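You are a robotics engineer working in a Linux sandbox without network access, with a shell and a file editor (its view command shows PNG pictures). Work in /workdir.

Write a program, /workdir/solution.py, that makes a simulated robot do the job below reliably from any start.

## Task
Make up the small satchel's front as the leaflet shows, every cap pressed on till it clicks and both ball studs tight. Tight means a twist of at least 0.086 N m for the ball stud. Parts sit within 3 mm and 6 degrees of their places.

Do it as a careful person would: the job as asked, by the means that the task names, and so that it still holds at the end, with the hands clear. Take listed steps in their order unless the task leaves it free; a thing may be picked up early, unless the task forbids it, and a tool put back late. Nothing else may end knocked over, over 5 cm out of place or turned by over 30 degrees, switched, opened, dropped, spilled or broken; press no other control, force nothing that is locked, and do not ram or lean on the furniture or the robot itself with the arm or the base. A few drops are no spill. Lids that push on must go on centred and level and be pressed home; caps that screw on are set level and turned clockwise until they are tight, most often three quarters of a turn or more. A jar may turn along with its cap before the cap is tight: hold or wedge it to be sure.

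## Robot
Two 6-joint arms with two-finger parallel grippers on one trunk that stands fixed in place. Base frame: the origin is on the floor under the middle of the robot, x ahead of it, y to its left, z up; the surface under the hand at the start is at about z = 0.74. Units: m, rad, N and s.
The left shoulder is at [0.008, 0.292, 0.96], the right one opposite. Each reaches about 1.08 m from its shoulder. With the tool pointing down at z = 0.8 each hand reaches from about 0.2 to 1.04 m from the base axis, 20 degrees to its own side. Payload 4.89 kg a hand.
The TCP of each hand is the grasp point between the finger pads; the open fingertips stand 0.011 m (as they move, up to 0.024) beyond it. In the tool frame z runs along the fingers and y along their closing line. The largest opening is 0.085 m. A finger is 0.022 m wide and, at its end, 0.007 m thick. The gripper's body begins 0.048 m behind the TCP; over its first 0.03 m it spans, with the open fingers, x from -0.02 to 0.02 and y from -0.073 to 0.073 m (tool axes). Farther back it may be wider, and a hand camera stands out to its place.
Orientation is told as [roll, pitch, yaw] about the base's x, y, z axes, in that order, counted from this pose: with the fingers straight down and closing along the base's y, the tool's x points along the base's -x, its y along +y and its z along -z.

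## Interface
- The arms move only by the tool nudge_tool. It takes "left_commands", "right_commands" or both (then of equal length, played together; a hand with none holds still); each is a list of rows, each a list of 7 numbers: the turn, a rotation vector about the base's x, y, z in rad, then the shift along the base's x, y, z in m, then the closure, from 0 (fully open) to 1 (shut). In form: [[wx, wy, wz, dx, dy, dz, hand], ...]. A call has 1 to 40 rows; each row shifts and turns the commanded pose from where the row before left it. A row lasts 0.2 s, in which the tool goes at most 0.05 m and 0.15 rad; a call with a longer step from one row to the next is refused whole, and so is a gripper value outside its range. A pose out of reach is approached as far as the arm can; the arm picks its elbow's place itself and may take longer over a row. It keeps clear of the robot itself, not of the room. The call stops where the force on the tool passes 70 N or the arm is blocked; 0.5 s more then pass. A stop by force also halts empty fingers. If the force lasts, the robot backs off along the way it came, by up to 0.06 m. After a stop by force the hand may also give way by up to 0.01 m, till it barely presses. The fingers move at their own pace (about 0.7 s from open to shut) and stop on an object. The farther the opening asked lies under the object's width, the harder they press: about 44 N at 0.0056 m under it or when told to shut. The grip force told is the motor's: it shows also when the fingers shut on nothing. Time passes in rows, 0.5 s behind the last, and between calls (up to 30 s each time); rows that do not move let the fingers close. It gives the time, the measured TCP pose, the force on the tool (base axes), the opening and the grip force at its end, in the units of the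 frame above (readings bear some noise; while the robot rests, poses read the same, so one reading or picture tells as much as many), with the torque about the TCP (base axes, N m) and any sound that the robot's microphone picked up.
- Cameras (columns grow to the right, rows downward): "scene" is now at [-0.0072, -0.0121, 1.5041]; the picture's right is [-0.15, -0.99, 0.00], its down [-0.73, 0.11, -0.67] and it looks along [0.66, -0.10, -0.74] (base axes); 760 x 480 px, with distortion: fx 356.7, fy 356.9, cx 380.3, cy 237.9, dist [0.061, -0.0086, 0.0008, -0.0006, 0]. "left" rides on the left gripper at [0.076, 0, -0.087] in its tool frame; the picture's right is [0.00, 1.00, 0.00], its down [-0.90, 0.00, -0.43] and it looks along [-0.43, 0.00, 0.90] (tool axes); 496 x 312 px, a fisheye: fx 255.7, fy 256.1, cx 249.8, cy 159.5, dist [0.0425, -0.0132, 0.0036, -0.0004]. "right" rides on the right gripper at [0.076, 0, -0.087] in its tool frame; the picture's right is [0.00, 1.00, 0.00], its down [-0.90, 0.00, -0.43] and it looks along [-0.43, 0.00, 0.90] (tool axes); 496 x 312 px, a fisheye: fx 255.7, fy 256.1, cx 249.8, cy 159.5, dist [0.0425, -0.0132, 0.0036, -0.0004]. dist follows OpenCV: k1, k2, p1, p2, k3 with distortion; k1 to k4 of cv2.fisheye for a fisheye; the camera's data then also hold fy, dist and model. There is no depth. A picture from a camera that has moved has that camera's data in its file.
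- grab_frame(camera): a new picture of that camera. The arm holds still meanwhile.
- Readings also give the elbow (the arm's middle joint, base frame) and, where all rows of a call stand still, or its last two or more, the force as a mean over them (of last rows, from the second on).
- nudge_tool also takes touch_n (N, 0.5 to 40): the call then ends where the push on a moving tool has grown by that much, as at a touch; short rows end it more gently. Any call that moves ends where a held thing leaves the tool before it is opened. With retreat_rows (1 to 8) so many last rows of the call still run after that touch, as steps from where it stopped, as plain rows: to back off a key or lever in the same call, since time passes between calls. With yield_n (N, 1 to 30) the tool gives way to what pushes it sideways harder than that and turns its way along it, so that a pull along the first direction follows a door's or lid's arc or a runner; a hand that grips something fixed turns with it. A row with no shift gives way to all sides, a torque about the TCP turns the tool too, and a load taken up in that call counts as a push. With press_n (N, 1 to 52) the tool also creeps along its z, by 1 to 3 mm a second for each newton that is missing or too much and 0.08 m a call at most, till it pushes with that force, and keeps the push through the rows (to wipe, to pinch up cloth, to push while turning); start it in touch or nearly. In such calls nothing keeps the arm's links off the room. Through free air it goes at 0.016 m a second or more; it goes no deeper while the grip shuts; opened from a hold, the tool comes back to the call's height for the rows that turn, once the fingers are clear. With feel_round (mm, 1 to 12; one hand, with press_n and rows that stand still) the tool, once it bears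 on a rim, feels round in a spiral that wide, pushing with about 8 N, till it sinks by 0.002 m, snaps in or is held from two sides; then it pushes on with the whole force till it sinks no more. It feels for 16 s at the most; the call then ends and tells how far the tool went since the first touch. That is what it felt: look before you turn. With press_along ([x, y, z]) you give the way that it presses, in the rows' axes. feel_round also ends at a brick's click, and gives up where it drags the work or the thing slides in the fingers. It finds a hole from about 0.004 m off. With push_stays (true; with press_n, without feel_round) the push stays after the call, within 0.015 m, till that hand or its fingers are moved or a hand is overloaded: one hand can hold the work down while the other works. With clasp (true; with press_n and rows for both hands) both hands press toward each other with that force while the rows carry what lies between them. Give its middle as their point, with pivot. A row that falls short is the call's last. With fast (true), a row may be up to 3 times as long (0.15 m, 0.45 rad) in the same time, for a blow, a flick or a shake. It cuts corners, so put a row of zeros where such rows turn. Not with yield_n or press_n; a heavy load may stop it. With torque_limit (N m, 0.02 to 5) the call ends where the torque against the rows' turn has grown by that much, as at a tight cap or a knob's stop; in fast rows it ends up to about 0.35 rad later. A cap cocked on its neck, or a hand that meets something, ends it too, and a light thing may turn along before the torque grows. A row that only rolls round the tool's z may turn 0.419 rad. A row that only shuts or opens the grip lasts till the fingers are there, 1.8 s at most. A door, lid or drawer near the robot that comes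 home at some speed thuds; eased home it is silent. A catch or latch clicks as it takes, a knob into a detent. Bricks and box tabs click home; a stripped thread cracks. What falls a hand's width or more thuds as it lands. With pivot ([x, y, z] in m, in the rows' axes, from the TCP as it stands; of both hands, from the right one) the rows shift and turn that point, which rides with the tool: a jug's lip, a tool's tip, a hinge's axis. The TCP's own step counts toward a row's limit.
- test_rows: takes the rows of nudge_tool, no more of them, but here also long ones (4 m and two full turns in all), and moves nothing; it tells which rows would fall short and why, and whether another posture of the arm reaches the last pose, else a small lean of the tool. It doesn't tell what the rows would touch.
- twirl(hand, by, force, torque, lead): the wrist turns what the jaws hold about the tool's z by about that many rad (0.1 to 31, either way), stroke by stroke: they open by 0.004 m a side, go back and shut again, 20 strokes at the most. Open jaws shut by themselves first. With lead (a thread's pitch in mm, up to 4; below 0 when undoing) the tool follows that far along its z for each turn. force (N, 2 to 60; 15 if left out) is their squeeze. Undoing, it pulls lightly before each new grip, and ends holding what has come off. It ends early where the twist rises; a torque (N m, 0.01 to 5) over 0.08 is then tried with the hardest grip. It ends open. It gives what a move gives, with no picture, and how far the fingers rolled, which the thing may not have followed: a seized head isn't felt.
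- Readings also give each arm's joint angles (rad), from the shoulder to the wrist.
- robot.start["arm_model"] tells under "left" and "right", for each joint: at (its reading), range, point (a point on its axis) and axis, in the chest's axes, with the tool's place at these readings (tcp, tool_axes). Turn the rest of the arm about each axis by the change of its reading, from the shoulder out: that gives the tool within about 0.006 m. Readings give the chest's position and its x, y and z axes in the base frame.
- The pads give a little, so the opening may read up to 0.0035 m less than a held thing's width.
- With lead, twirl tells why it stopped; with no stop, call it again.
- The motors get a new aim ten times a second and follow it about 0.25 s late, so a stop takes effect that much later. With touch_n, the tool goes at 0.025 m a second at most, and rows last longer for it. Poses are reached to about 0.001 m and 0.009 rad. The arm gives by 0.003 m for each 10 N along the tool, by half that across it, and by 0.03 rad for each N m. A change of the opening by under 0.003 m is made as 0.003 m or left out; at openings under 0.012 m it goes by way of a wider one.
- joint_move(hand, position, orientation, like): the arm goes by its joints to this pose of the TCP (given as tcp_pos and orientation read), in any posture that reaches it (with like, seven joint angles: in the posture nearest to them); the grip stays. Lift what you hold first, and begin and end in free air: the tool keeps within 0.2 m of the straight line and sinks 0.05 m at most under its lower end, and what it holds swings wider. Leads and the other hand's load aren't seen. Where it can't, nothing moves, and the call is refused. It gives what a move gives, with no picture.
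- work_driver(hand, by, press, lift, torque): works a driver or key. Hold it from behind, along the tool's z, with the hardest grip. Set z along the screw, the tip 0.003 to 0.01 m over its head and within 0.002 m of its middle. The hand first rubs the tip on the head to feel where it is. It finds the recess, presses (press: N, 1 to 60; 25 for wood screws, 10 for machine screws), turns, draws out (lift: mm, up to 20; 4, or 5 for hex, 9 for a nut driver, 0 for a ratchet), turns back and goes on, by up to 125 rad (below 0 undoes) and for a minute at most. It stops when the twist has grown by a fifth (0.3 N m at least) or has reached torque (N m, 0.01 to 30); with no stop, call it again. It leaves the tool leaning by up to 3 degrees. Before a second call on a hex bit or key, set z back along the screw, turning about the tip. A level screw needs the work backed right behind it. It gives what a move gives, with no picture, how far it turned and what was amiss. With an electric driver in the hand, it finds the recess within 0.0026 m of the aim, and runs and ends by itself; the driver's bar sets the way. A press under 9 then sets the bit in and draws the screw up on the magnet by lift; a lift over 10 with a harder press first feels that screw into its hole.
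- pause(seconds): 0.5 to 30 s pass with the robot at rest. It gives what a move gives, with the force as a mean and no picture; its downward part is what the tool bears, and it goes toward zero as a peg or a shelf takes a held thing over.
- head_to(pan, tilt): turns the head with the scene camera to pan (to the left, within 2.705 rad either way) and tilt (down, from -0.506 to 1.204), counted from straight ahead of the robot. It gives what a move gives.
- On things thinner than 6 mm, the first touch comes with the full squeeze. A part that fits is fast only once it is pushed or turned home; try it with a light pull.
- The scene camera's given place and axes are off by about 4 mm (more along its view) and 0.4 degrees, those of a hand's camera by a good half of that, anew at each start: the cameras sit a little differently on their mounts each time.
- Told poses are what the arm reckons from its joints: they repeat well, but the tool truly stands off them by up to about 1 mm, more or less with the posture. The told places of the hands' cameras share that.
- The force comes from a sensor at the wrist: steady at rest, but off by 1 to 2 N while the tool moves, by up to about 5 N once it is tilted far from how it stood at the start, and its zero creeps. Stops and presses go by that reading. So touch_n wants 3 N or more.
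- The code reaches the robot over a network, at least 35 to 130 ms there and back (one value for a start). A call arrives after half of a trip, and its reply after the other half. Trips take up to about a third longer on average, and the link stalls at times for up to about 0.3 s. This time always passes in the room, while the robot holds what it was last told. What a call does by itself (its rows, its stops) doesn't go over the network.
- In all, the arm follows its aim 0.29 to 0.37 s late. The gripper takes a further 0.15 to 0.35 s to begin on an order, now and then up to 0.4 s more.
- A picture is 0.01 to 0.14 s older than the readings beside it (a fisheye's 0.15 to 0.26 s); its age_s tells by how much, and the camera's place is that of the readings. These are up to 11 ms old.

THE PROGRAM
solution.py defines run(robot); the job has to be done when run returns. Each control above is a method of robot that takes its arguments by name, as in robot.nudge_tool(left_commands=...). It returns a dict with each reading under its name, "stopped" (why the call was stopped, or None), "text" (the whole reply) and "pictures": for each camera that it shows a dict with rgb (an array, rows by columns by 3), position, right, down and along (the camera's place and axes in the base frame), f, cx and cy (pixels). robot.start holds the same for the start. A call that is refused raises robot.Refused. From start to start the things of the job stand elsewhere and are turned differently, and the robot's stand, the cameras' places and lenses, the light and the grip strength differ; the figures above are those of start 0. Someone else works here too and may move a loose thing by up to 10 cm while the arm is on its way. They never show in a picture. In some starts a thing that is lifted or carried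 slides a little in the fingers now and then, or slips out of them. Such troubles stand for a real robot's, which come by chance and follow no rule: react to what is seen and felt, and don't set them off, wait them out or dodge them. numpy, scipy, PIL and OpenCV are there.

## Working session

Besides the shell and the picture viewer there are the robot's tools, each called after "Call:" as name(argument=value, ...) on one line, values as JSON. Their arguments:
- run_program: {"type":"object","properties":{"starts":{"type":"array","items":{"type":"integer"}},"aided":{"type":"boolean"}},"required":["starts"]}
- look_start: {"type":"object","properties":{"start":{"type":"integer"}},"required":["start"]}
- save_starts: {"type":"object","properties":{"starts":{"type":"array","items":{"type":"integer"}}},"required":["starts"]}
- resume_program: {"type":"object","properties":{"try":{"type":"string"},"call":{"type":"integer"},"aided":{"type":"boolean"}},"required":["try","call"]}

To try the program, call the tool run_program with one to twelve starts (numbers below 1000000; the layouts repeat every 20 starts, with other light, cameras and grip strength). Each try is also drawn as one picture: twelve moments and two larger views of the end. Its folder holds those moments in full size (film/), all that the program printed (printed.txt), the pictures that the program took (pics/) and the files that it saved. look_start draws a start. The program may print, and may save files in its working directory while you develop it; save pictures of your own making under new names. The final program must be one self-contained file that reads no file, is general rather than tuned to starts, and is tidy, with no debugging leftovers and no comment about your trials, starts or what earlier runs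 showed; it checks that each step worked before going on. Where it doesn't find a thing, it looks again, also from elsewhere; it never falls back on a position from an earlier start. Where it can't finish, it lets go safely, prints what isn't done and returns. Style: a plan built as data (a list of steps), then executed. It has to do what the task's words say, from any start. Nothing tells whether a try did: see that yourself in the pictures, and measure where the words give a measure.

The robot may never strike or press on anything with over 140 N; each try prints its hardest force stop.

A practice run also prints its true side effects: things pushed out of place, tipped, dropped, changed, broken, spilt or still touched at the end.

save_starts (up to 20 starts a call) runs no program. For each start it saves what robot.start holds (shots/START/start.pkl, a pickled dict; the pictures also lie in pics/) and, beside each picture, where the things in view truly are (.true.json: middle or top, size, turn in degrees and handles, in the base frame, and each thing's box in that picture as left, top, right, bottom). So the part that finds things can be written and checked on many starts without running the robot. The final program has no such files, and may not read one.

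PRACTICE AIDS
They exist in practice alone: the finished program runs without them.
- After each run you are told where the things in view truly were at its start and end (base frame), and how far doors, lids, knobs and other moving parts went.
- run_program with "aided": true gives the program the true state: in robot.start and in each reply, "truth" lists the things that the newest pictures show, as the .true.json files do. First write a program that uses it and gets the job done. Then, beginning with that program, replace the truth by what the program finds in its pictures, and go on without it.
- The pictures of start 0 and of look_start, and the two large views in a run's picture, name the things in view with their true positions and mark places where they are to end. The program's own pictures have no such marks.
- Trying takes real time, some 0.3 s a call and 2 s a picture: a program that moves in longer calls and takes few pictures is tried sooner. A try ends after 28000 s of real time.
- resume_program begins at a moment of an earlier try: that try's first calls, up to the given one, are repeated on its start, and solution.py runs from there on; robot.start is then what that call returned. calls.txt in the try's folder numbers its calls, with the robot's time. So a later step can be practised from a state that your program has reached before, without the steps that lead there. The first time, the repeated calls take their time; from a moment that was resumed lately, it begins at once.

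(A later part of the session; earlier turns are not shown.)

```bash
cd /workdir; cat dev/p8_*.py
```

```text
# ---------------------------------------------------------------- the job

LAY, PRESS, SCREW = 'lay', 'press', 'screw'


@dataclass(frozen=True)
class Step:
    shape: Shape
    place: tuple  # of the part's origin in the satchel's frame, in mm
    action: str

    @property
    def seat(self):
        return frame(np.array(self.place) * MM)

    def __str__(self):
        return f'{self.action} the {self.shape.name} at {self.place[:2]} mm'


# The leaflet's steps, in its order.
PLAN = [
    Step(FLAP, (0, 42.1, 4), LAY),
    Step(POCKET, (0, -40.1, 4), LAY),
    *[Step(RIVET_CAP, (x, -44.1, 4), PRESS) for x in (-89.2, 89.2)],
    Step(BADGE, (0, 44.5, 8), LAY),
    Step(NOSE_CAP, (0, 27, 8), PRESS),
    *[Step(EYE_CAP, (x, 50, 8), PRESS) for x in (-15, 15)],
    *[Step(STRAP, (x, -2, 8), LAY) for x in (-54.1, 54.1)],
    *[Step(TAB, (x, 48.1, 8), LAY) for x in (-89.2, 89.2)],
    *[Step(RIVET_CAP, (x, 48.1, 8), PRESS) for x in (-89.2, -54.1, 54.1, 89.2)],
    *[Step(CONCHO, (x, -44.1, 8), LAY) for x in (-54.1, 54.1)],
    *[Step(STUD, (x, -44.1, 12), SCREW) for x in (-54.1, 54.1)],
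]
PART_COUNTS = Counter(step.shape for step in PLAN)
TIGHTENING_TORQUE, TIGHT_ENOUGH = 0.16, 0.10
TRIES = 16


def is_tight(stopped):
    """Whether a twirl ended at the torque asked for, or with the fingers slipping at one that is enough."""
    slipping = re.search(r'at about ([0-9.]+) N m', stopped or '')
    return float(slipping[1]) >= TIGHT_ENOUGH if slipping else 'twist' in (stopped or '')


class Job:
    def __init__(self, robot):
        self.robot, self.room = robot, Room()
        self.hands = [Hand(robot, 'left'), Hand(robot, 'right')]  # the one at work comes first
        self.load = None  # the part in the hand at work, with its pose in the hand's frame
        self.plan_in_hand = None  # the move for which that part was taken
        self.lost_at = None  # where the hand was when something went wrong

    @property
    def hand(self):
        return self.hands[0]

    # ------------------------------------------------------------ getting about

    def parking(self, hand):
        return level((0.42, 0.42, 1.0) if hand.side == 'left' else (0.36, min(self.room.wall + 0.22, -0.35), 1.0))

    def travel(self, goal):
        hand = self.hand
        load = self.load.points[::3] if self.load else np.zeros((0, 3))
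        try:
            corners = way_to(Space(self.room), hand, goal, load)
            hand.move(*corners)
            if corners[-1][2, 3] > goal[2, 3] + MM:
                hand.move(goal)
        except Trouble as trouble:
            if not isinstance(trouble, Slip):
                self.room.failures.append((hand.side, goal))
            raise

    def use(self, hand):
        if hand is not self.hand:
            self.travel(self.parking(self.hand))
            self.hands.reverse()

    def go_over(self, poses, gap, without):
        """Brings the handier hand just over the easiest of these poses, at this opening; gives that pose."""
        space = Space(self.room, without)
        hand, pose = min(((hand, pose) for hand in self.hands for pose in poses), key=lambda option:
                         space.rate(option[0], lifted(option[1], 2 * MM), gap) + 3 * (option[0] is not self.hand))
        self.use(hand)
        hand.ask_gap(gap)
        self.travel(lifted(pose, 0.012))
        hand.settle(lifted(pose, 0.012))
        return pose

    # ------------------------------------------------------------ looking

    def look(self):
        picture = self.hand.look()
        picture.screens += [(self.room.satchel, box) for box in SATCHEL_BOXES]
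        return picture

    def views_of(self, point, height, count, hands):
        """Poses for looking at a point, for the one of the hands that sees it best; that hand takes over."""
        space = Space(self.room)
        options = [(*viewpoints(space, hand, point, height, count), hand) for hand in hands]
        poses, _, hand = min(options, key=lambda option: option[1] + 0.5 * (option[2] is not self.hand)
                             + 2 * norm(point - option[2].base))
        if poses:
            self.use(hand)
        return poses[::-1] if yaw_of(self.hand.pose) > 0 else poses

    def pictures_of(self, point, height, count):
        pictures = []
        for pose in self.views_of(point, height, count, [self.hand] if self.load else self.hands):
            if not self.load:
                self.hand.ask_gap(FULL_GAP)
            self.travel(pose)
            pictures.append(self.look())
        return pictures

    def overview(self):
        """A view from the head that shows the satchel, and the satchel's rough pose."""
        for pan in (None, 0.0, 0.4, -0.4):
            if pan is not None:
                self.robot.head_to(pan=pan, tilt=0.85)
            data = self.robot.grab_frame(camera='scene')['pictures']['scene']
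            view = TopView([Picture(data, white_balance([data['rgb']]))], (0.7, 0), (0.42, 0.72), 3 * MM)
            satchel = find_satchel(view)
            if satchel is not None:
                return view, satchel
        raise GiveUp('the satchel is not to be seen')

    def calibrate(self, hand):
        snapshots = []
        for pose in self.views_of(self.room.satchel[:3, 3], 0.10, 3, [hand]):
            self.travel(pose)
            snapshots.append(hand.snapshot())
        satchel = None
        if snapshots:
            hand.gains = white_balance([data['rgb'] for data in snapshots])
            pictures = [hand.develop(data) for data in snapshots]
            satchel = find_satchel(TopView(pictures, self.room.satchel[:3, 3], 0.22))
        if satchel is None:
            raise Trouble(f'the {hand.side} camera does not show the satchel')
        self.room.satchel = hand.calibrate(pictures, satchel)

    def survey(self):
        """Finds the satchel, the fixtures around it and the parts on the boards; sets up both hands' cameras."""
        room = self.room
        room.wall = find_wall(Picture(self.robot.start['pictures']['scene']))
        for hand in self.hands:
            hand.move(lifted(hand.pose, max(0, 0.95 - hand.pose[2, 3])), self.parking(hand))
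        overview, satchel = self.overview()
        room.leaflet, room.boards, room.loose = find_leaflet(overview.pictures[0], satchel[:3, 3]), [], []
        room.overview, room.satchel = overview, satchel
        for hand in list(self.hands):
            self.calibrate(hand)
            board = find_board(overview, room.satchel, hand.outward)
            centre = room.satchel[:3, 3] + (0, 0.29 * hand.outward, BOARD - FACE) if board is None else board.mean(0)
            view = TopView(self.pictures_of(centre, 0.17, 3), centre, 0.23)
            if view.pictures:
                room.boards += [board for board in [find_board(view, room.satchel, hand.outward)] if board is not None]
                room.leaflet = fit(LEAFLET, room.leaflet, view.pictures, [8, 8, 0, 0, 0, 15], FAR).pose
                room.note(room.laid_out(view))
        room.note_stands()
        room.satchel_home = room.satchel[:3, 3]
        return True

    def check_satchel(self, pictures):
        """Renews the satchel's pose from pictures; tells whether it is where it was."""
        result = fit(SATCHEL, self.room.satchel, pictures, [2, 2, 0.3, 0, 0, 10])
        if result.share > 0.3:
            self.room.satchel = lifted(result.pose, FACE - result.pose[2, 3])
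        return result.share > 0.3

    def refind_satchel(self):
        self.travel(self.parking(self.hand))
        rough = self.room.satchel = self.overview()[1]
        pictures = self.pictures_of(rough[:3, 3], 0.13, 2)
        if pictures:
            self.room.satchel = fit(SATCHEL, rough, pictures, [8, 8, 0, 0, 0, 40], (14, 11, *FAR)).pose

    def inspect(self, thing):
        """Looks closely where a part is taken to lie, and notes what is seen there in its stead."""
        reach, room = thing.shape.reach, self.room
        pictures = self.pictures_of(thing.middle, 0.07 + reach / 2, 3)
        if pictures:
            room.forget(thing)
            found = room.strays(TopView(pictures, thing.middle, 0.065 + reach), SURE)
            for seen in found:
                seen.inspected = True
            room.note(found)

    def search(self, shape, start):
        """Looks over the table, ever farther from a place, till one more part of this shape is found."""
        room, count = self.room, len(self.room.loose_of(shape))
        places = lattice((0.42, room.wall + 0.14, BOARD), (0.86, 0.45, BOARD), 0.22)
        for place in [np.r_[start[:2], BOARD], *sorted(places, key=lambda place: norm(place - start))]:
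            pictures = self.pictures_of(place, 0.17, 3)
            for thing in room.strays(TopView(pictures, place, 0.23), FAINT)[:3] if pictures else ():
                self.inspect(thing)
                if len(room.loose_of(shape)) > count:
                    return

    def locate(self, shape):
        """Makes sure that a part of this shape is at hand; one that was just lost is sought first."""
        room = self.room
        for thing in room.loose_of(shape):
            if shape is STUD and not thing.inspected:
                self.inspect(thing)
        if shape in room.missing and self.lost_at is not None:
            self.search(shape, self.lost_at)
        self.lost_at = None
        if not room.loose_of(shape):
            self.search(shape, room.satchel[:3, 3])
        if not room.loose_of(shape):
            raise GiveUp(f'no {shape.name} is to be found')

    # ------------------------------------------------------------ handling a part

    def pick(self, move):
        hand, thing, grasp, shape = move.hand, move.thing, move.grasp, move.thing.shape
        self.use(hand)
        hand.ask_gap(grasp.width + OPENING)
        self.travel(lifted(thing.pose @ grasp.pose, 0.025))
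        self.room.forget(thing)
        seen = judged(shape, thing.pose, [self.look()], [3, 3, 0.5, 0, 0, 0 if is_round(shape, thing.pose) else 40], FAR)
        if seen.score < FAIR:
            self.room.failures.append((hand.side, hand.pose))
            raise Trouble(f'the {shape.name} is not where it was')
        goal = seen.pose @ grasp.pose
        hand.move(lifted(goal, 0.012))
        hand.settle(lifted(goal, 0.012), 0.8 * MM)
        reached = hand.feel(goal) < 1.8 * MM or hand.feel(goal, 6) < 1.8 * MM
        if reached:
            hand.set_gap(max(0, grasp.width - (6 if isinstance(shape, Turned) else 4.5) * MM))
        if not (reached and hand.holds and -3.5 * MM < hand.gap - grasp.width < 1.5 * MM):
            self.room.failures.append((hand.side, goal))
            raise Trouble(f'the fingers did not get round the {shape.name}')
        self.load, self.plan_in_hand = Thing(shape, inverse(hand.pose) @ seen.pose), move
        hand.move(lifted(hand.pose, 0.014), step=0.007)

    def check_load(self):
        """Looks how the part sits in the fingers; gives the picture, with the part as a screen."""
        hand, load = self.hand, self.load
        picture = self.look()
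        spread = np.array([2, 2, 0.4, 10, 10, 20] if isinstance(load.shape, Plate) else [2, 2, 0.3, 0, 0, 0])
        seen = judged(load.shape, hand.pose @ load.pose, [picture], spread)
        slid = judged(load.shape, hand.pose @ load.pose, [picture], 3 * spread, (14, 11, *FAR))
        seen = slid if slid.score > seen.score + 0.08 else seen
        if not hand.holds or seen.score < FAINT:
            raise Trouble(f'the {load.shape.name} is not in the fingers as it was')
        load.pose = inverse(hand.pose) @ seen.pose
        picture.screens.append((seen.pose, load.shape.box + [[-MM], [MM]]))
        return picture

    def let_go(self, rise=0.03):
        self.load = None
        self.hand.set_gap(self.hand.gap + RELEASE)
        self.hand.move(lifted(self.hand.pose, rise), step=0.015)

    def set_down(self, goal):
        """Lets the part in the hand go on the table, and looks how it comes to lie."""
        hand, part, pose = self.hand, Thing(self.load.shape, goal), goal @ inverse(self.load.pose)
        self.travel(lifted(pose, 0.015))
        hand.feel(lifted(pose, -4 * MM), step=4 * MM)
        self.load, self.lost_at = None, part.middle
        hand.set_gap(FULL_GAP)
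        hand.move(hand.pose @ frame(0.04 * UP))
        self.room.loose.append(part)
        self.inspect(part)

    def drag(self, drag):
        hand, thing = drag.hand, drag.thing
        self.use(hand)
        hand.ask_gap(0)
        self.travel(lifted(drag.pose, 0.02))
        self.room.failures.append((hand.side, drag.pose))
        hand.feel(lifted(drag.pose, -0.008))
        hand.play(hand.still(6) + hand.rows([shifted(hand.pose, drag.way)], 5 * MM), press_n=15)
        hand.move(lifted(hand.pose, 0.03))
        thing.pose, self.lost_at = shifted(thing.pose, drag.way), thing.middle
        if thing.shape is SATCHEL:
            self.refind_satchel()
        for part in [thing] if thing in self.room.loose else [part for part in self.room.loose if part.inspected]:
            self.inspect(part)

    def free_hand(self):
        """Puts down or lets go of whatever a mishap has left in the fingers."""
        hand, move = self.hand, self.plan_in_hand
        if self.load and hand.holds:
            space, spot = Space(self.room), self.room.free_spot(None)
            goals = releases(move.thing, move.grasp, spot, yaw_of(self.room.satchel), True)
            self.set_down(min(goals, key=lambda goal: goal[0] + space.rate(
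                hand, lifted(goal[1], 2 * MM) @ move.grasp.pose, move.grasp.width))[1])
        elif self.lost_at is not None and hand.closure > 0:
            self.let_go(max(0.01, 0.84 - hand.pose[2, 3]))

    # ------------------------------------------------------------ fitting a part

    def put_on(self, step, seat):
        """Lowers the part in the hand over its posts, to its seat in the satchel's frame."""
        hand, room, misses = self.hand, self.room, 0
        hover, slack = {LAY: (0.020, 3.5 * MM), PRESS: (0.011, 4 * MM), SCREW: (0.013, 7 * MM)}[step.action]
        for _ in range(6):
            start = lifted(room.satchel @ seat, hover) @ inverse(self.load.pose)
            if norm(difference(start, hand.pose)[:2]) > 0.01:
                self.travel(start)
            else:
                hand.move(start, step=0.01)
            if not self.check_satchel([self.check_load()]):
                self.refind_satchel()
                continue
            goal = room.satchel @ seat @ inverse(self.load.pose)
            error = difference(lifted(goal, hover), hand.pose)
            if norm(error[:2]) > 2.5 * MM or norm(error[3:]) > 0.04:
                continue
            hand.settle(lifted(goal, hover), turn=0.005 if isinstance(step.shape, Plate) else 0.012)
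            if any(hand.feel(lifted(goal, -MM), force) < slack + MM for force in (4, 7)):
                self.load = None  # it is on its posts now, and mustn't be lifted after a mishap
                return
            misses += 1
            if misses == 3:
                break
        raise Trouble(f'the {step.shape.name} does not go over its posts')

    def push(self, force):
        self.hand.feel(lifted(self.hand.pose, -0.014), force, 1.2 * MM)

    def fit_part(self, step, move):
        """Takes a part to its seat, and there begins to fasten it while it is still held."""
        hand = move.hand
        self.pick(move)
        hand.heard_snap = False
        self.put_on(step, inverse(self.room.satchel) @ move.goal)
        if step.action == PRESS and abs(move.grasp.lean) < 15:
            self.push(15)
        if step.action == SCREW:
            hand.play([[0, 0, -0.2, 0, 0, 0, hand.closure]] * 8, press_n=5)
        self.let_go()
        self.room.loose.append(Thing(step.shape, self.room.satchel @ step.seat))

    def press_home(self, part):
        """Presses a cap that sits on its post with the shut fingertips, unless it has clicked already."""
        if any(hand.heard_snap for hand in self.hands):
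            return
        top = carry(part.pose, UP * (part.shape.height + finger_reach(0)))
        pose = self.go_over([level(top, yaw) for yaw in YAWS], 0, part)
        self.hand.feel(pose)
        self.push(22)
        self.hand.ask_gap(0.03)
        self.hand.move(lifted(pose, 0.025), step=0.015)
        if not self.hand.heard_snap:
            raise Trouble(f'the {part.shape.name} did not click')

    def screw_tight(self, step, part):
        """Turns a stud that sits on its post till it has twice met the tightening torque."""
        gap, met = 2 * STUD.radius + 8 * MM, 0
        home = level((self.room.satchel @ step.seat)[:3, 3] + UP * (finger_reach(gap) + 1.5 * MM), 0.5)
        pose = lifted(self.go_over([home], gap, part), 5 * MM)
        hand = self.hand
        for _ in range(10):
            hand.move(pose)
            hand.settle(pose)
            met += is_tight(hand.note(self.robot.twirl(hand=hand.side, by=12, force=20, torque=TIGHTENING_TORQUE, lead=0.8)))
            hand.ask_gap(gap)
            if met == 2:
                break
            pose = lifted(home, max(0, hand.pose[2, 3] - home[2, 3]))
        hand.move(lifted(hand.pose, 0.03), step=0.015)
        if met < 2:
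            raise Trouble('the ball stud does not get tight')

    def lies_on_seat(self, step, thing, rise):
        error = difference(thing.pose, self.room.satchel @ step.seat)
        turn = norm(error[3:]) if isinstance(step.shape, Plate) else tilt_of(thing.pose)
        return norm(error[:2]) < 3 * MM and -3 * MM < error[2] < rise and turn < 0.1

    def confirm(self, step):
        """Looks whether the part lies on its seat."""
        picture = self.look()
        self.check_satchel([picture])
        spread = [2, 2, 1, 15, 15, 40] if isinstance(step.shape, Plate) else [2, 2, 1, 0, 0, 0]
        seen = judged(step.shape, self.room.satchel @ step.seat, [picture], spread)
        if seen.score < FAIR or not self.lies_on_seat(step, seen, 2.5 * MM):
            raise Trouble(f'the {step.shape.name} is not seen on its seat')

    # ------------------------------------------------------------ doing a step

    def choose(self, step):
        """What to do next to bring a part to the step's seat; a part that has been astray goes first."""
        room, hands, things = self.room, self.hands, self.room.loose_of(step.shape)
        for group in ([thing for thing in things if thing.inspected], [thing for thing in things if not thing.inspected]):
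            choice = (cheapest(next_move(room, hands, thing, step.seat) for thing in group)
                      or cheapest(drag_free(room, hands, thing) for thing in group)
                      or cheapest(drag_satchel(room, hands, thing) for thing in group))
            if choice:
                return choice
        raise GiveUp(f'no {step.shape.name} lies where a hand can take it')

    def seated(self, step):
        """The loose part that already sits on the step's posts, or None."""
        rise = (7 if step.action == SCREW else 2.5) * MM
        return next((thing for thing in self.room.loose_of(step.shape) if self.lies_on_seat(step, thing, rise)), None)

    def attempt(self, step):
        """Brings a part one move nearer to its place; tells whether that finished the step."""
        self.free_hand()
        self.locate(step.shape)
        if not self.seated(step):
            choice = self.choose(step)
            if isinstance(choice, Drag):
                self.drag(choice)
                return False
            if not choice.final:
                self.pick(choice)
                self.set_down(choice.goal)
                return False
            self.fit_part(step, choice)
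        part = self.seated(step)
        try:
            if step.action == PRESS:
                self.press_home(part)
            if step.action == SCREW:
                self.screw_tight(step, part)
            if not part.inspected:
                self.confirm(step)
        finally:
            self.room.forget(part)
        self.room.fitted.append((step.shape, step.seat))
        return True

    def persist(self, what, attempt):
        """Repeats an attempt till it tells that it is done."""
        for _ in range(TRIES):
            try:
                if attempt():
                    return
            except (Trouble, self.robot.Refused) as trouble:
                print(f'{trouble}; trying again')
                self.lost_at = self.hand.pose[:3, 3]
        raise GiveUp(f'could not {what}')

    def do(self, step):
        for hand in self.hands:
            hand.heard_snap = False
        self.persist(step, lambda: self.attempt(step))

    def clear_hands(self):
        if self.room.satchel is not None:
            for action in (self.free_hand, lambda: self.travel(self.parking(self.hand))):
                with suppress(Trouble, GiveUp, self.robot.Refused):
                    action()


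def run(robot):
    job, steps = Job(robot), list(PLAN)
    try:
        job.persist('survey the table', job.survey)
        while steps:
            job.do(steps[0])
            steps.pop(0)
    except GiveUp as reason:
        print(f'Stopped: {reason}. Not done: ' + '; '.join(map(str, steps)))
    job.clear_hands()
```

```bash
cd /workdir; cat dev/debug.py dev/lib.py dev/crops.py dev/lg.sh dev/ed.py
```

```text
# ================================================================ DEV ONLY
import pickle, time, traceback, io, os
np.set_printoptions(precision=2, suppress=True, linewidth=220)
RESUME = None
INJECT = None
_log = open('log.txt', 'w'); _S = dict(calls=0, t=0.0, pics=0, depth=0, shots=[])
def LOG(*a):
    print('[%4d %6.1f p%d]' % (_S['calls'], _S['t'], _S['pics']), ' ' * _S['depth'], *a, file=_log, flush=True)
_SHAPES = {s.name: s for s in (*PART_COUNTS, SATCHEL, LEAFLET)}
class _Spy:
    def __init__(self, robot):
        self._r = robot; self.start = robot.start; self.Refused = robot.Refused
    def __getattr__(self, name):
        f = getattr(self._r, name)
        def call(**k):
            r = f(**k); _S['calls'] += 1; _S['t'] = r.get('time', _S['t'])
            if name == 'grab_frame':
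                _S['pics'] += 1
            if 'truth' in r: _S['truth'] = r['truth']
            heard = [l for l in r.get('text', '').splitlines() if l.startswith('heard')]
            st = r.get('stopped')
            if heard or (st and 'as much as was asked' not in st) or name == 'twirl':
                LOG('   >', name, heard, (st or '')[:150], {q: r[q] for q in ('fingers rolled', 'strokes') if q in r})
            _S['last'] = r if name != 'grab_frame' else _S.get('last')
            return r
        return call
def _pack(o, memo):
    if isinstance(o, Shape): return ('#shape', o.name)
    if isinstance(o, _Spy): return ('#robot',)
    if isinstance(o, (list, tuple)): return type(o)(_pack(x, memo) for x in o)
    if type(o).__name__ in globals() and hasattr(o, '__dict__') and type(o).__module__ == Job.__module__:
        return ('#obj', type(o).__name__, {k: _pack(v, memo) for k, v in o.__dict__.items()})
    return o
def _unpack(o, robot):
    if isinstance(o, tuple) and o and isinstance(o[0], str) and o[0].startswith('#'):
        if o[0] == '#shape': return _SHAPES[o[1]]
        if o[0] == '#robot': return robot
        r = object.__new__(globals()[o[1]]); r.__dict__.update({k: _unpack(v, robot) for k, v in o[2].items()}); return r
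    if isinstance(o, (list, tuple)): return type(o)(_unpack(x, robot) for x in o)
    return o
def _dump(o, name): pickle.dump(_pack(o, {}), open(name, 'wb'))
def _load(name, robot=None): return _unpack(pickle.load(open(name, 'rb')), robot)
def P6(T): return '(%.1f %.1f %.1f y%.1f t%.1f)' % (*(T[:3, 3] * 1e3), np.degrees(yaw_of(T)), np.degrees(tilt_of(T)))
def _show(x):
    if isinstance(x, np.ndarray): return P6(x) if x.shape == (4, 4) else str(x * 1e3) if x.size <= 6 else 'arr'
    if isinstance(x, Thing): return '%s%s s%.2f' % (x.shape.name, P6(x.pose), x.score)
    if isinstance(x, Move): return 'Move %s %s c%.1f hand%s -> %s %s' % (x.hand.side, _show(x.thing), x.cost, P6(x.thing.pose @ x.grasp.pose), P6(x.goal @ x.grasp.pose), 'final' if x.final else 'STAGE lean %.0f part%s' % (x.grasp.lean, P6(x.goal)))
    if isinstance(x, Drag): return 'Drag %s %s c%.1f hand%s way %s' % (x.hand.side, _show(x.thing), x.cost, P6(x.pose), x.way * 1e3)
    if isinstance(x, Hand): return x.side
    if isinstance(x, Fit): return 'Fit%s sh%.2f' % (P6(x.pose), x.share)
    if isinstance(x, Shape): return x.name
    if isinstance(x, (float, np.floating)): return '%.4g' % x
    if isinstance(x, (Step, str, bool, int, np.bool_)) or x is None: return str(x)
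    return type(x).__name__
def _trace(cls, name, after=None, before=True):
    f = getattr(cls, name, None)
    if f is None: return
    def g(self, *a, **k):
        if before: LOG(name, *map(_show, a))
        _S['depth'] += 1
        try: r = f(self, *a, **k)
        except Exception as e:
            _S['depth'] -= 1; LOG('!!', name, type(e).__name__, e); raise
        _S['depth'] -= 1
        if after: LOG('=' + name, after(self, r, *a))
        return r
    setattr(cls, name, g)
def _force(h): return 'F%s' % np.array(_S['last'].get(h.side + '_contact_force'))
for _n in ('pick', 'put_on', 'set_down', 'press_home', 'screw_tight', 'confirm', 'search', 'refind_satchel', 'inspect', 'drag'): _trace(Job, _n)
_trace(Job, 'choose', lambda s, r, *a: _show(r) + ' cpu %.0f' % time.process_time(), False)
_trace(Job, 'calibrate', lambda s, r, h: '%s mount %s rise %.1f sat %s' % (h.side, difference(h.mount, CAMERA_MOUNT) * 1e3, h.rise * 1e3, P6(s.room.satchel)), False)
_trace(Job, 'check_load', lambda s, r: 'gap %.1f grip %.0f load %s' % (s.hand.gap * 1e3, s.hand.grip, P6(s.load.pose)), False)
_trace(Job, 'check_satchel', lambda s, r, *a: '%s %s' % (r, P6(s.room.satchel)), False)
_trace(Room, 'laid_out', lambda s, r, *a: ''.join('\n          ' + _show(t) for t in r), False)
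def _truths(v):
    T = _S.get('truth') or []; T = T['things'] if isinstance(T, dict) else T
    return ''.join('\n            true %s %s' % (t['name'], np.array(t['centre']) * 1e3) for t in T if t['name'] == _S.get('shape'))
_trace(Room, 'strays', lambda s, r, v, *a: 'cpu %.0f' % time.process_time() + ''.join('\n          ' + _show(t) for t in r[:4]) + _truths(v), False)
_trace(Hand, 'feel', lambda s, r, g, *a: '%.1f xy %s %s %s' % (r * 1e3, (s.pose[:2, 3] - g[:2, 3]) * 1e3, _force(s), a), False)
_trace(Hand, 'set_gap', lambda s, r, g: 'asked %.1f gap %.1f grip %.0f %s' % (g * 1e3, s.gap * 1e3, s.grip, _force(s)), False)
_judged = judged
def judged(shape, pose, pictures, *a, **k):
    import sys
    r = _judged(shape, pose, pictures, *a, **k)
    who = sys._getframe(1).f_code.co_name
    if who in ('pick', 'check_load', 'confirm'):
        LOG('judged in', who, _show(r), 'col %.2f' % colour_match(shape, r.pose, pictures), 'd', difference(r.pose, pose) * 1e3)
    return r
_develop = Hand.develop
def _develop2(self, data):
    p = _develop(self, data)
    _S['shots'].append(dict(n=_S['pics'], call=_S['calls'], side=self.side, data=data, gains=self.gains, pose=p.pose, hand=p.hand, gap=self.gap, truth=_S.get('truth')))
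    return p
Hand.develop = _develop2
def _save(job, name):
    ov = job.room.overview; ov.cache = {}
    job.room.overview = None; _dump(job, name); job.room.overview = ov
    if not os.path.exists('overview.pkl'): _dump(ov, 'overview.pkl')
_do = Job.do
def _do2(self, step):
    k = PLAN.index(step); _S['shape'] = step.shape.name; LOG('======', k, step, 'cpu %.0f real %.0f' % (time.process_time(), time.time() - _S['t0']))
    _save(self, 'job%02d.pkl' % k); _S['drop'] = bool(INJECT) and k in INJECT
    if not INJECT: return _do(self, step)
    try: return _do(self, step)
    except GiveUp as e:
        LOG('@@@@ GAVE UP', k, e); print('gave up', k, e); self.lost_at = self.hand.pose[:3, 3]; self.free_hand(); self.lost_at = None
        for t in self.room.loose_of(step.shape):
            if t.inspected: self.room.forget(t)
        self.room.fitted.append((step.shape, shifted(step.seat, (0, 0, -0.03))))
_travel = Job.travel
def _travel2(self, goal):
    import sys
    if not (_S.get('drop') and self.load and sys._getframe(1).f_code.co_name == 'put_on'): return _travel(self, goal)
    _S['drop'] = False; hand = self.hand
    rows = hand.rows(way_to(Space(self.room), hand, goal, self.load.points[::3]))
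    rng = np.random.default_rng(int(abs(hand.pose[0, 3]) * 1e7)); k = int(rng.uniform(0.15, 0.95) * len(rows))
    hand.ask_gap(hand.gap + 0.008); rows = (rows[:k] + [r[:6] + [hand.closure] for r in rows[k:k + 3]])
    hand.play(rows); LOG('@@@@ DROPPED', self.load.shape.name, k, P6(hand.pose))
    raise Slip('injected')
Job.travel = _travel2
Job.do = _do2
_choose = Job.choose
def _choose2(self, step):
    if any(t.inspected for t in self.room.loose_of(step.shape)): _save(self, 'choose%04d.pkl' % _S['calls'])
    return _choose(self, step)
Job.choose = _choose2
_run = run
def run(robot):
    spy = _Spy(robot); _S['t0'] = t0 = time.time()
    global INJECT
    try:
        if isinstance(INJECT, list):
            m = re.search(r'start(\d+)', os.getcwd()); n = int(m[1]) if m else int(abs(robot.start['left_tcp_pos'][0]) * 1e4)
            only, INJECT = INJECT[n % len(INJECT)]; LOG(os.getcwd(), n, only, INJECT)
            Job.do = lambda self, step: _do2(self, step) if PLAN.index(step) in only else None
        if RESUME:
            folder, k = RESUME
            def ready(self):
                self.__dict__.update(_load('%s/job%02d.pkl' % (folder, k), spy).__dict__); self.room.overview = _load(folder + '/overview.pkl')
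                self.room.failures = list(self.room.failures); return True
            Job.survey = ready
            Job.do = lambda self, step: _do2(self, step) if PLAN.index(step) >= k else None
        _run(spy)
    except Exception:
        LOG(traceback.format_exc()); print(traceback.format_exc()[-600:])
    finally:
        LOG('END cpu %.0f real %.0f' % (time.process_time(), time.time() - t0))
        pickle.dump(_S['shots'], open('shots.pkl', 'wb'))
import pickle, glob, os, sys, json, time
for _f in sorted(glob.glob('/workdir/dev/p[0-9]_*.py')):
    exec(compile(open(_f).read(), _f, 'exec'))
np.set_printoptions(precision=2, suppress=True, linewidth=200)
def overlay(pic, items, scale=3, box=None):
    im = cv2.resize((np.clip(pic.rgb[:, :, ::-1],0,1) * 255).astype(np.uint8), None, fx=scale, fy=scale, interpolation=cv2.INTER_CUBIC)
    allp = []
    for shape, T in items:
        pts, n, found, off, w = match_edges(pic, shape, inverse(pic.pose) @ T, 1.5)
        for (u, v), o, ww in zip(pic.project(carry(T, pts)), off, w):
            c = (0, 255, 0) if ww > 0.4 and abs(o) < 0.7 else (255, 0, 255)
            cv2.circle(im, (int(round((u + .5) * scale - .5)), int(round((v + .5) * scale - .5))), 0 if scale < 5 else 1, c, -1)
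            allp.append((u, v))
    if box is not None:
        cu, cv_ = (np.mean(allp, 0) if len(box) == 2 else box[2:]) if (allp or len(box) > 2) else (248, 156)
        im = cv2.getRectSubPix(im, (box[0] * scale, box[1] * scale), (float(int(cu * scale)) + .5, float(int(cv_ * scale)) + .5))
    return im
def grid(ims, cols):
    h = max(i.shape[0] for i in ims); w = max(i.shape[1] for i in ims)
    ims = [cv2.copyMakeBorder(i, 0, h - i.shape[0], 0, w - i.shape[1], cv2.BORDER_CONSTANT) for i in ims]
    while len(ims) % cols: ims.append(np.zeros_like(ims[0]))
    return np.vstack([np.hstack(ims[i:i + cols]) for i in range(0, len(ims), cols)])
def shots(run):
    S=pickle.load(open(glob.glob('/workdir/runs/%s*/shots.pkl'%run)[0],'rb')); out={}
    for s in S:
        p=Picture(s['data'],s['gains']); p.pose=s['pose']; p.hand=s['hand']; p.screens=[(p.hand,b) for b in hand_boxes(s['gap'])]; p.info=s; out[s['n']]=p
    return out
def raw(p,scale=2): return cv2.resize(p.info['data']['rgb'][:,:,::-1],None,fx=scale,fy=scale,interpolation=cv2.INTER_CUBIC)
_d=open('/workdir/dev/debug.py').read()
class _Spy: pass
_SHAPES = {s.name: s for s in (*PART_COUNTS, SATCHEL, LEAFLET)}
exec(_d[_d.index('def _pack'):_d.index('def _trace')])
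def job_at(run,k):
    f=glob.glob('/workdir/runs/%s*/'%run)[0]; j=_load(f+'job%02d.pkl'%k); j.room.overview=_load(f+'overview.pkl'); return j
exec(open('/workdir/dev/lib.py').read())
def crops(run,pics,at,half=40,k=3):
    S=shots(run); ims=[]
    for i in pics:
        p=S[i]; u,v=p.project(np.array(at)*1e-3)
        im=cv2.resize(cv2.getRectSubPix((np.clip(p.rgb*1.15,0,1)[:,:,::-1]*255).astype(np.uint8),(2*half,2*half),(float(u),float(v))),(240,240),interpolation=cv2.INTER_CUBIC)
        cv2.putText(im,'%s/%d'%(run[-3:],i),(3,14),0,0.5,(0,255,0),1); ims.append(im)
    return ims
#!/bin/bash
# compact log: lg.sh RUN START [from to]
grep -v -E "=feel -?[0-3]\.|judged in|> nudge_tool \[.heard: snap|put_on Slip inj|press_home [a-z]|=check_|^$|=set_gap|  +true|^          [a-z]+ [a-z]+\(.* s0\.[0-2]|^\[[^]]*\] +(pick|drag|put_on|confirm) |=strays" /workdir/runs/$1_start$2/log.txt | awk 'f||/======/{f=1;print}' | sed -e 's/\.[0-9] / /g; s/\.[0-9])/)/g; s/  */ /g; s/ cpu.*//' | cut -c1-190 | sed -n "${3:-1},${4:-200}p"
def sub(f,a,b):
    import glob
    f=glob.glob('/workdir/dev/%s*.py'%f)[0]; s=open(f).read(); assert s.count(a)==1,(f,a,s.count(a)); open(f,'w').write(s.replace(a,b))
def between(f,a,b,new):
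    import glob
    f=glob.glob('/workdir/dev/%s*.py'%f)[0]; s=open(f).read(); i=s.index(a); j=s.index(b,i) if b else len(s); open(f,'w').write(s[:i]+new+s[j:])
```

```bash
cd /workdir; grep -H -E "=choose Drag|GAVE UP|!! choose" runs/021_start*/log.txt | sed -e 's/runs.021_start//; s/.log.txt:/ /; s/\.[0-9] / /g; s/  */ /g; s/ cpu.*//' | cut -c1-200; ls runs/021_start*/choose* | wc -l; cat dev/t7.py | head -60
```

```text
101 [ 65 154 p23] =choose Drag left cat badge(759 207 758 y-85 t14.5) s0.77 c0 hand(759 208 783 y-11 t0.0) way [-39.93 -2 0. ]
101 [ 134 292 p43] =choose Drag right nose cap(681 -42 782 y0 t0.0) s0.68 c0 hand(681 -42 813 y-11 t0.0) way [16.71 10.99 0. ]
102 [ 119 257 p36] =choose Drag right silver concho(665 -306 748 y0 t0.0) s0.63 c3 hand(665 -311 776 y89 t0.0) way [60. -0.21 0. ]
103 [ 69 149 p23] =choose Drag left ring tab(692 182 748 y-133 t180.0) s0.75 c1 hand(694 179 776 y47 t0.0) way [-38.21 -11.82 0. ]
103 [ 76 166 p23] =choose Drag left ring tab(692 182 748 y-133 t180.0) s0.75 c1 hand(694 179 776 y-87 t0.0) way [-38.21 -11.82 0. ]
103 [ 83 183 p23] =choose Drag left ring tab(692 182 748 y-133 t180.0) s0.75 c1 hand(694 179 776 y92 t0.0) way [-38.21 -11.82 0. ]
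103 [ 90 202 p23] =choose Drag left ring tab(692 182 748 y-133 t180.0) s0.75 c2 hand(694 179 776 y-132 t0.0) way [-38.21 -11.82 0. ]
103 [ 97 222 p23] =choose Drag right ring tab(692 182 748 y-133 t180.0) s0.75 c2 hand(694 179 776 y47 t0.0) way [-38.21 -11.82 0. ]
103 [ 105 244 p23] =choose Drag right ring tab(692 182 748 y-133 t180.0) s0.75 c1 hand(694 179 776 y-87 t0.0) way [-38.21 -11.82 0. ]
103 [ 112 261 p23] =choose Drag right ring tab(692 182 748 y-133 t180.0) s0.75 c1 hand(694 179 776 y92 t0.0) way [-38.21 -11.82 0. ]
103 [ 119 280 p23] =choose Drag right ring tab(692 182 748 y-133 t180.0) s0.75 c4 hand(683 179 774 y2 t8.0) way [-38.21 -11.82 0. ]
103 [ 126 297 p23] =choose Drag left ring tab(692 182 748 y-133 t180.0) s0.75 c4 hand(683 179 774 y2 t8.0) way [-38.21 -11.82 0. ]
103 [ 134 317 p23] =choose Drag left ring tab(692 182 748 y-133 t180.0) s0.75 c5 hand(687 172 776 y47 t0.0) way [-38.21 -11.82 0. ]
103 [ 141 334 p23] =choose Drag left ring tab(692 182 748 y-133 t180.0) s0.75 c5 hand(687 172 776 y-132 t0.0) way [-38.21 -11.82 0. ]
103 [ 148 353 p23] =choose Drag right ring tab(692 182 748 y-133 t180.0) s0.75 c5 hand(687 172 776 y47 t0.0) way [-38.21 -11.82 0. ]
103 [ 156 375 p23] =choose Drag right ring tab(692 182 748 y-133 t180.0) s0.75 c6 hand(694 179 776 y47 t0.0) way [-38.21 -11.82 0. ]
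103 [ 163 391 p23] =choose Drag right ring tab(692 182 748 y-133 t180.0) s0.75 c6 hand(694 179 776 y-87 t0.0) way [-38.21 -11.82 0. ]
103 [ 170 409 p23] =choose Drag right ring tab(692 182 748 y-133 t180.0) s0.75 c6 hand(694 179 776 y92 t0.0) way [-38.21 -11.82 0. ]
103 [ 175 426 p23] @@@@ GAVE UP 10 could not lay the ring tab at (-89.2, 48.1) mm
103 [ 215 493 p37] =choose Drag left satchel(665 -38 782 y-87 t0.0) s1.00 c1 hand(665 -38 806 y2 t0.0) way [ 1 -38.44 0. ]
103 [ 221 507 p37] =choose Drag left satchel(665 -38 782 y-87 t0.0) s1.00 c1 hand(665 -38 806 y-87 t0.0) way [ 1 -38.44 0. ]
103 [ 227 523 p37] =choose Drag left satchel(665 -38 782 y-87 t0.0) s1.00 c1 hand(665 -38 806 y92 t0.0) way [ 1 -38.44 0. ]
103 [ 233 540 p37] =choose Drag right satchel(665 -38 782 y-87 t0.0) s1.00 c2 hand(665 -38 806 y2 t0.0) way [ 1 -38.44 0. ]
103 [ 240 558 p37] =choose Drag right satchel(665 -38 782 y-87 t0.0) s1.00 c1 hand(665 -38 806 y-87 t0.0) way [ 1 -38.44 0. ]
103 [ 246 573 p37] =choose Drag right satchel(665 -38 782 y-87 t0.0) s1.00 c1 hand(665 -38 806 y92 t0.0) way [ 1 -38.44 0. ]
103 [ 252 590 p37] =choose Drag right satchel(665 -38 782 y-87 t0.0) s1.00 c3 hand(661 -35 806 y-42 t0.0) way [ 1 -38.44 0. ]
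103 [ 258 606 p37] =choose Drag right satchel(665 -38 782 y-87 t0.0) s1.00 c3 hand(661 -42 806 y47 t0.0) way [ 1 -38.44 0. ]
103 [ 264 621 p37] =choose Drag right satchel(665 -38 782 y-87 t0.0) s1.00 c3 hand(655 -39 806 y2 t0.0) way [ 1 -38.44 0. ]
103 [ 280 649 p43] !! choose GiveUp no ring tab lies where a hand can take it
103 [ 280 649 p43] @@@@ GAVE UP 11 no ring tab lies where a hand can take it
103 [ 815 1565 p168] @@@@ GAVE UP 12 could not press the rivet cap at (-89.2, 48.1) mm
105 [ 150 304 p43] =choose Drag right eye cap(713 -267 753 y98 t70.8) s0.51 c0 hand(714 -270 784 y-2 t0.0) way [ 57.19 -18.13 0. ]
107 [ 68 145 p23] =choose Drag right ring tab(746 67 790 y-91 t0.0) s0.66 c1 hand(750 67 814 y-0 t0.0) way [20. -0.07 0. ]
107 [ 74 160 p23] =choose Drag left ring tab(746 67 790 y-91 t0.0) s0.66 c2 hand(750 67 814 y-0 t0.0) way [20. -0.07 0. ]
107 [ 85 183 p26] =choose Drag left ring tab(779 107 746 y-128 t168.9) s0.71 c0 hand(782 105 773 y44 t0.0) way [28.39 28.18 0. ]
107 [ 96 206 p29] =choose Drag left ring tab(790 115 740 y-130 t180.0) s0.74 c0 hand(793 113 768 y89 t0.0) way [40. -0.15 0. ]
107 [ 103 226 p29] =choose Drag left ring tab(790 115 740 y-130 t180.0) s0.74 c0 hand(793 113 768 y-90 t0.0) way [40. -0.15 0. ]
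107 [ 114 250 p32] =choose Drag left ring tab(851 114 740 y-161 t180.0) s0.75 c0 hand(852 111 768 y-0 t0.0) way [-19.87 34.71 0. ]
107 [ 121 267 p32] =choose Drag left ring tab(851 114 740 y-161 t180.0) s0.75 c1 hand(852 111 768 y-45 t0.0) way [-19.87 34.71 0. ]
107 [ 128 282 p32] =choose Drag left ring tab(851 114 740 y-161 t180.0) s0.75 c2 hand(852 111 768 y134 t0.0) way [-19.87 34.71 0. ]
107 [ 135 301 p32] =choose Drag left ring tab(851 114 740 y-161 t180.0) s0.75 c2 hand(840 111 766 y-0 t8.0) way [-19.87 34.71 0. ]
107 [ 142 319 p32] =choose Drag left ring tab(851 114 740 y-161 t180.0) s0.75 c2 hand(844 103 766 y44 t8.0) way [-19.87 34.71 0. ]
107 [ 149 334 p32] =choose Drag left ring tab(851 114 740 y-161 t180.0) s0.75 c2 hand(844 118 766 y-45 t8.0) way [-19.87 34.71 0. ]
107 [ 156 351 p32] =choose Drag left ring tab(851 114 740 y-161 t180.0) s0.75 c3 hand(844 118 766 y134 t8.0) way [-19.87 34.71 0. ]
107 [ 163 370 p32] =choose Drag left ring tab(851 114 740 y-161 t180.0) s0.75 c3 hand(844 103 766 y-135 t8.0) way [-19.87 34.71 0. ]
107 [ 170 391 p32] =choose Drag left ring tab(851 114 740 y-161 t180.0) s0.75 c3 hand(863 110 766 y-0 t8.0) way [-19.87 34.71 0. ]
107 [ 181 413 p35] =choose Drag left ring tab(806 190 740 y-164 t180.0) s0.66 c0 hand(807 187 768 y-0 t0.0) way [ 19.87 -34.71 0. ]
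107 [ 192 435 p38] @@@@ GAVE UP 10 could not lay the ring tab at (-89.2, 48.1) mm
108 [ 150 317 p47] =choose Drag right rivet cap(534 -190 743 y179 t27.6) s0.54 c0 hand(535 -190 773 y-89 t0.0) way [-60. -0.08 0. ]
108 [ 202 432 p64] =choose Drag right satchel(578 -61 782 y-89 t0.0) s1.00 c1 hand(578 -61 806 y-89 t0.0) way [-0.31 38.46 0. ]
108 [ 215 460 p68] @@@@ GAVE UP 3 the satchel is not to be seen
109 [ 68 151 p23] =choose Drag left cat badge(736 181 760 y-95 t17.1) s0.80 c0 hand(736 180 784 y-3 t0.0) way [-38.02 12.44 0. ]
109 [ 74 175 p23] =choose Drag left cat badge(736 181 760 y-95 t17.1) s0.80 c0 hand(736 180 784 y41 t0.0) way [-38.02 12.44 0. ]
109 [ 85 195 p26] =choose Drag left cat badge(678 209 752 y-110 t0.0) s0.74 c1 hand(678 209 776 y-3 t0.0) way [ 13.35 -14.89 0. ]
109 [ 181 407 p57] =choose Drag left cat badge(689 203 752 y-106 t0.0) s0.65 c0 hand(689 203 776 y41 t0.0) way [ -1.09 -19.97 -0. ]
109 [ 276 616 p88] =choose Drag left cat badge(690 191 752 y-104 t0.0) s0.68 c0 hand(690 191 776 y41 t0.0) way [ -1.09 -19.97 -0. ]
109 [ 314 701 p99] @@@@ GAVE UP 4 could not lay the cat badge at (0, 44.5) mm
137
# offline planner test
exec(open('/workdir/dev/lib.py').read())
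class R: pass
def make(n):
    r=R(); r.start=pickle.load(open('shots/%d/start.pkl'%(n%20),'rb')); job=Job(r); job.room=_load('dev/room%d.pkl'%n)
    return job
def brief(m):
    if isinstance(m,Drag): return 'DRAG %s %s way %s'%(m.thing.shape.name,m.hand.side[0],np.round(m.way[:2]*1e3))
    P=m.thing.pose@m.grasp.pose; G=m.goal@m.grasp.pose
    return '%s%s %s c%.1f l%.0f y%.0f>%.0f%s'%(m.thing.shape.name.split()[0][:4],{0:'',90:'S',180:'D'}[m.thing.resting_tilt],m.hand.side[0],m.cost,m.grasp.lean,np.degrees(yaw_of(P)),np.degrees(yaw_of(G)),'' if m.final else ' STAGE(t%.0f part %.0f drop %.0f)'%(np.degrees(tilt_of(G)),np.degrees(tilt_of(m.goal)),(Thing(m.thing.shape,m.goal).floor-TABLE)*1e3))
def play(job,step):
    room=job.room; out=[]
    for k in range(6):
        try: m=job.choose(step)
        except GiveUp as e: out.append('FAIL %s'%step.shape.name); break
        out.append(brief(m))
        if m.hand is not job.hand: job.hands.reverse()
        if isinstance(m,Drag):
            if m.thing.shape is SATCHEL: room.satchel=shifted(room.satchel,m.way)
            else: m.thing.pose=shifted(m.thing.pose,m.way)
            continue
        room.forget(m.thing)
        if m.final: break
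        t=Thing(step.shape,m.goal); tilt=0 if tilt_of(t.pose)<1.3 and (isinstance(t.shape,Plate) or tilt_of(t.pose)<1.0) else t.resting_tilt
        t.pose=t.turned((np.radians(tilt)-tilt_of(t.pose))*unit(np.cross(UP,t.pose[:3,2]))); t.pose=lifted(t.pose,TABLE-t.floor); t.inspected=True
        room.loose.append(t)
    return out
if __name__=='__main__':
  for n in map(int,sys.argv[1:]):
    job=make(n); room=job.room; out=[]; t00=time.time()
    for step in PLAN:
        out+=[o for o in play(job,step) if 'STAGE' in o or 'FAIL' in o or 'DRAG' in o or float(o.split(' c')[1].split()[0])>4]
        room.fitted.append((step.shape,step.seat))
    print(n,'%.0fs'%(time.time()-t00),' | '.join(out),flush=True)
```

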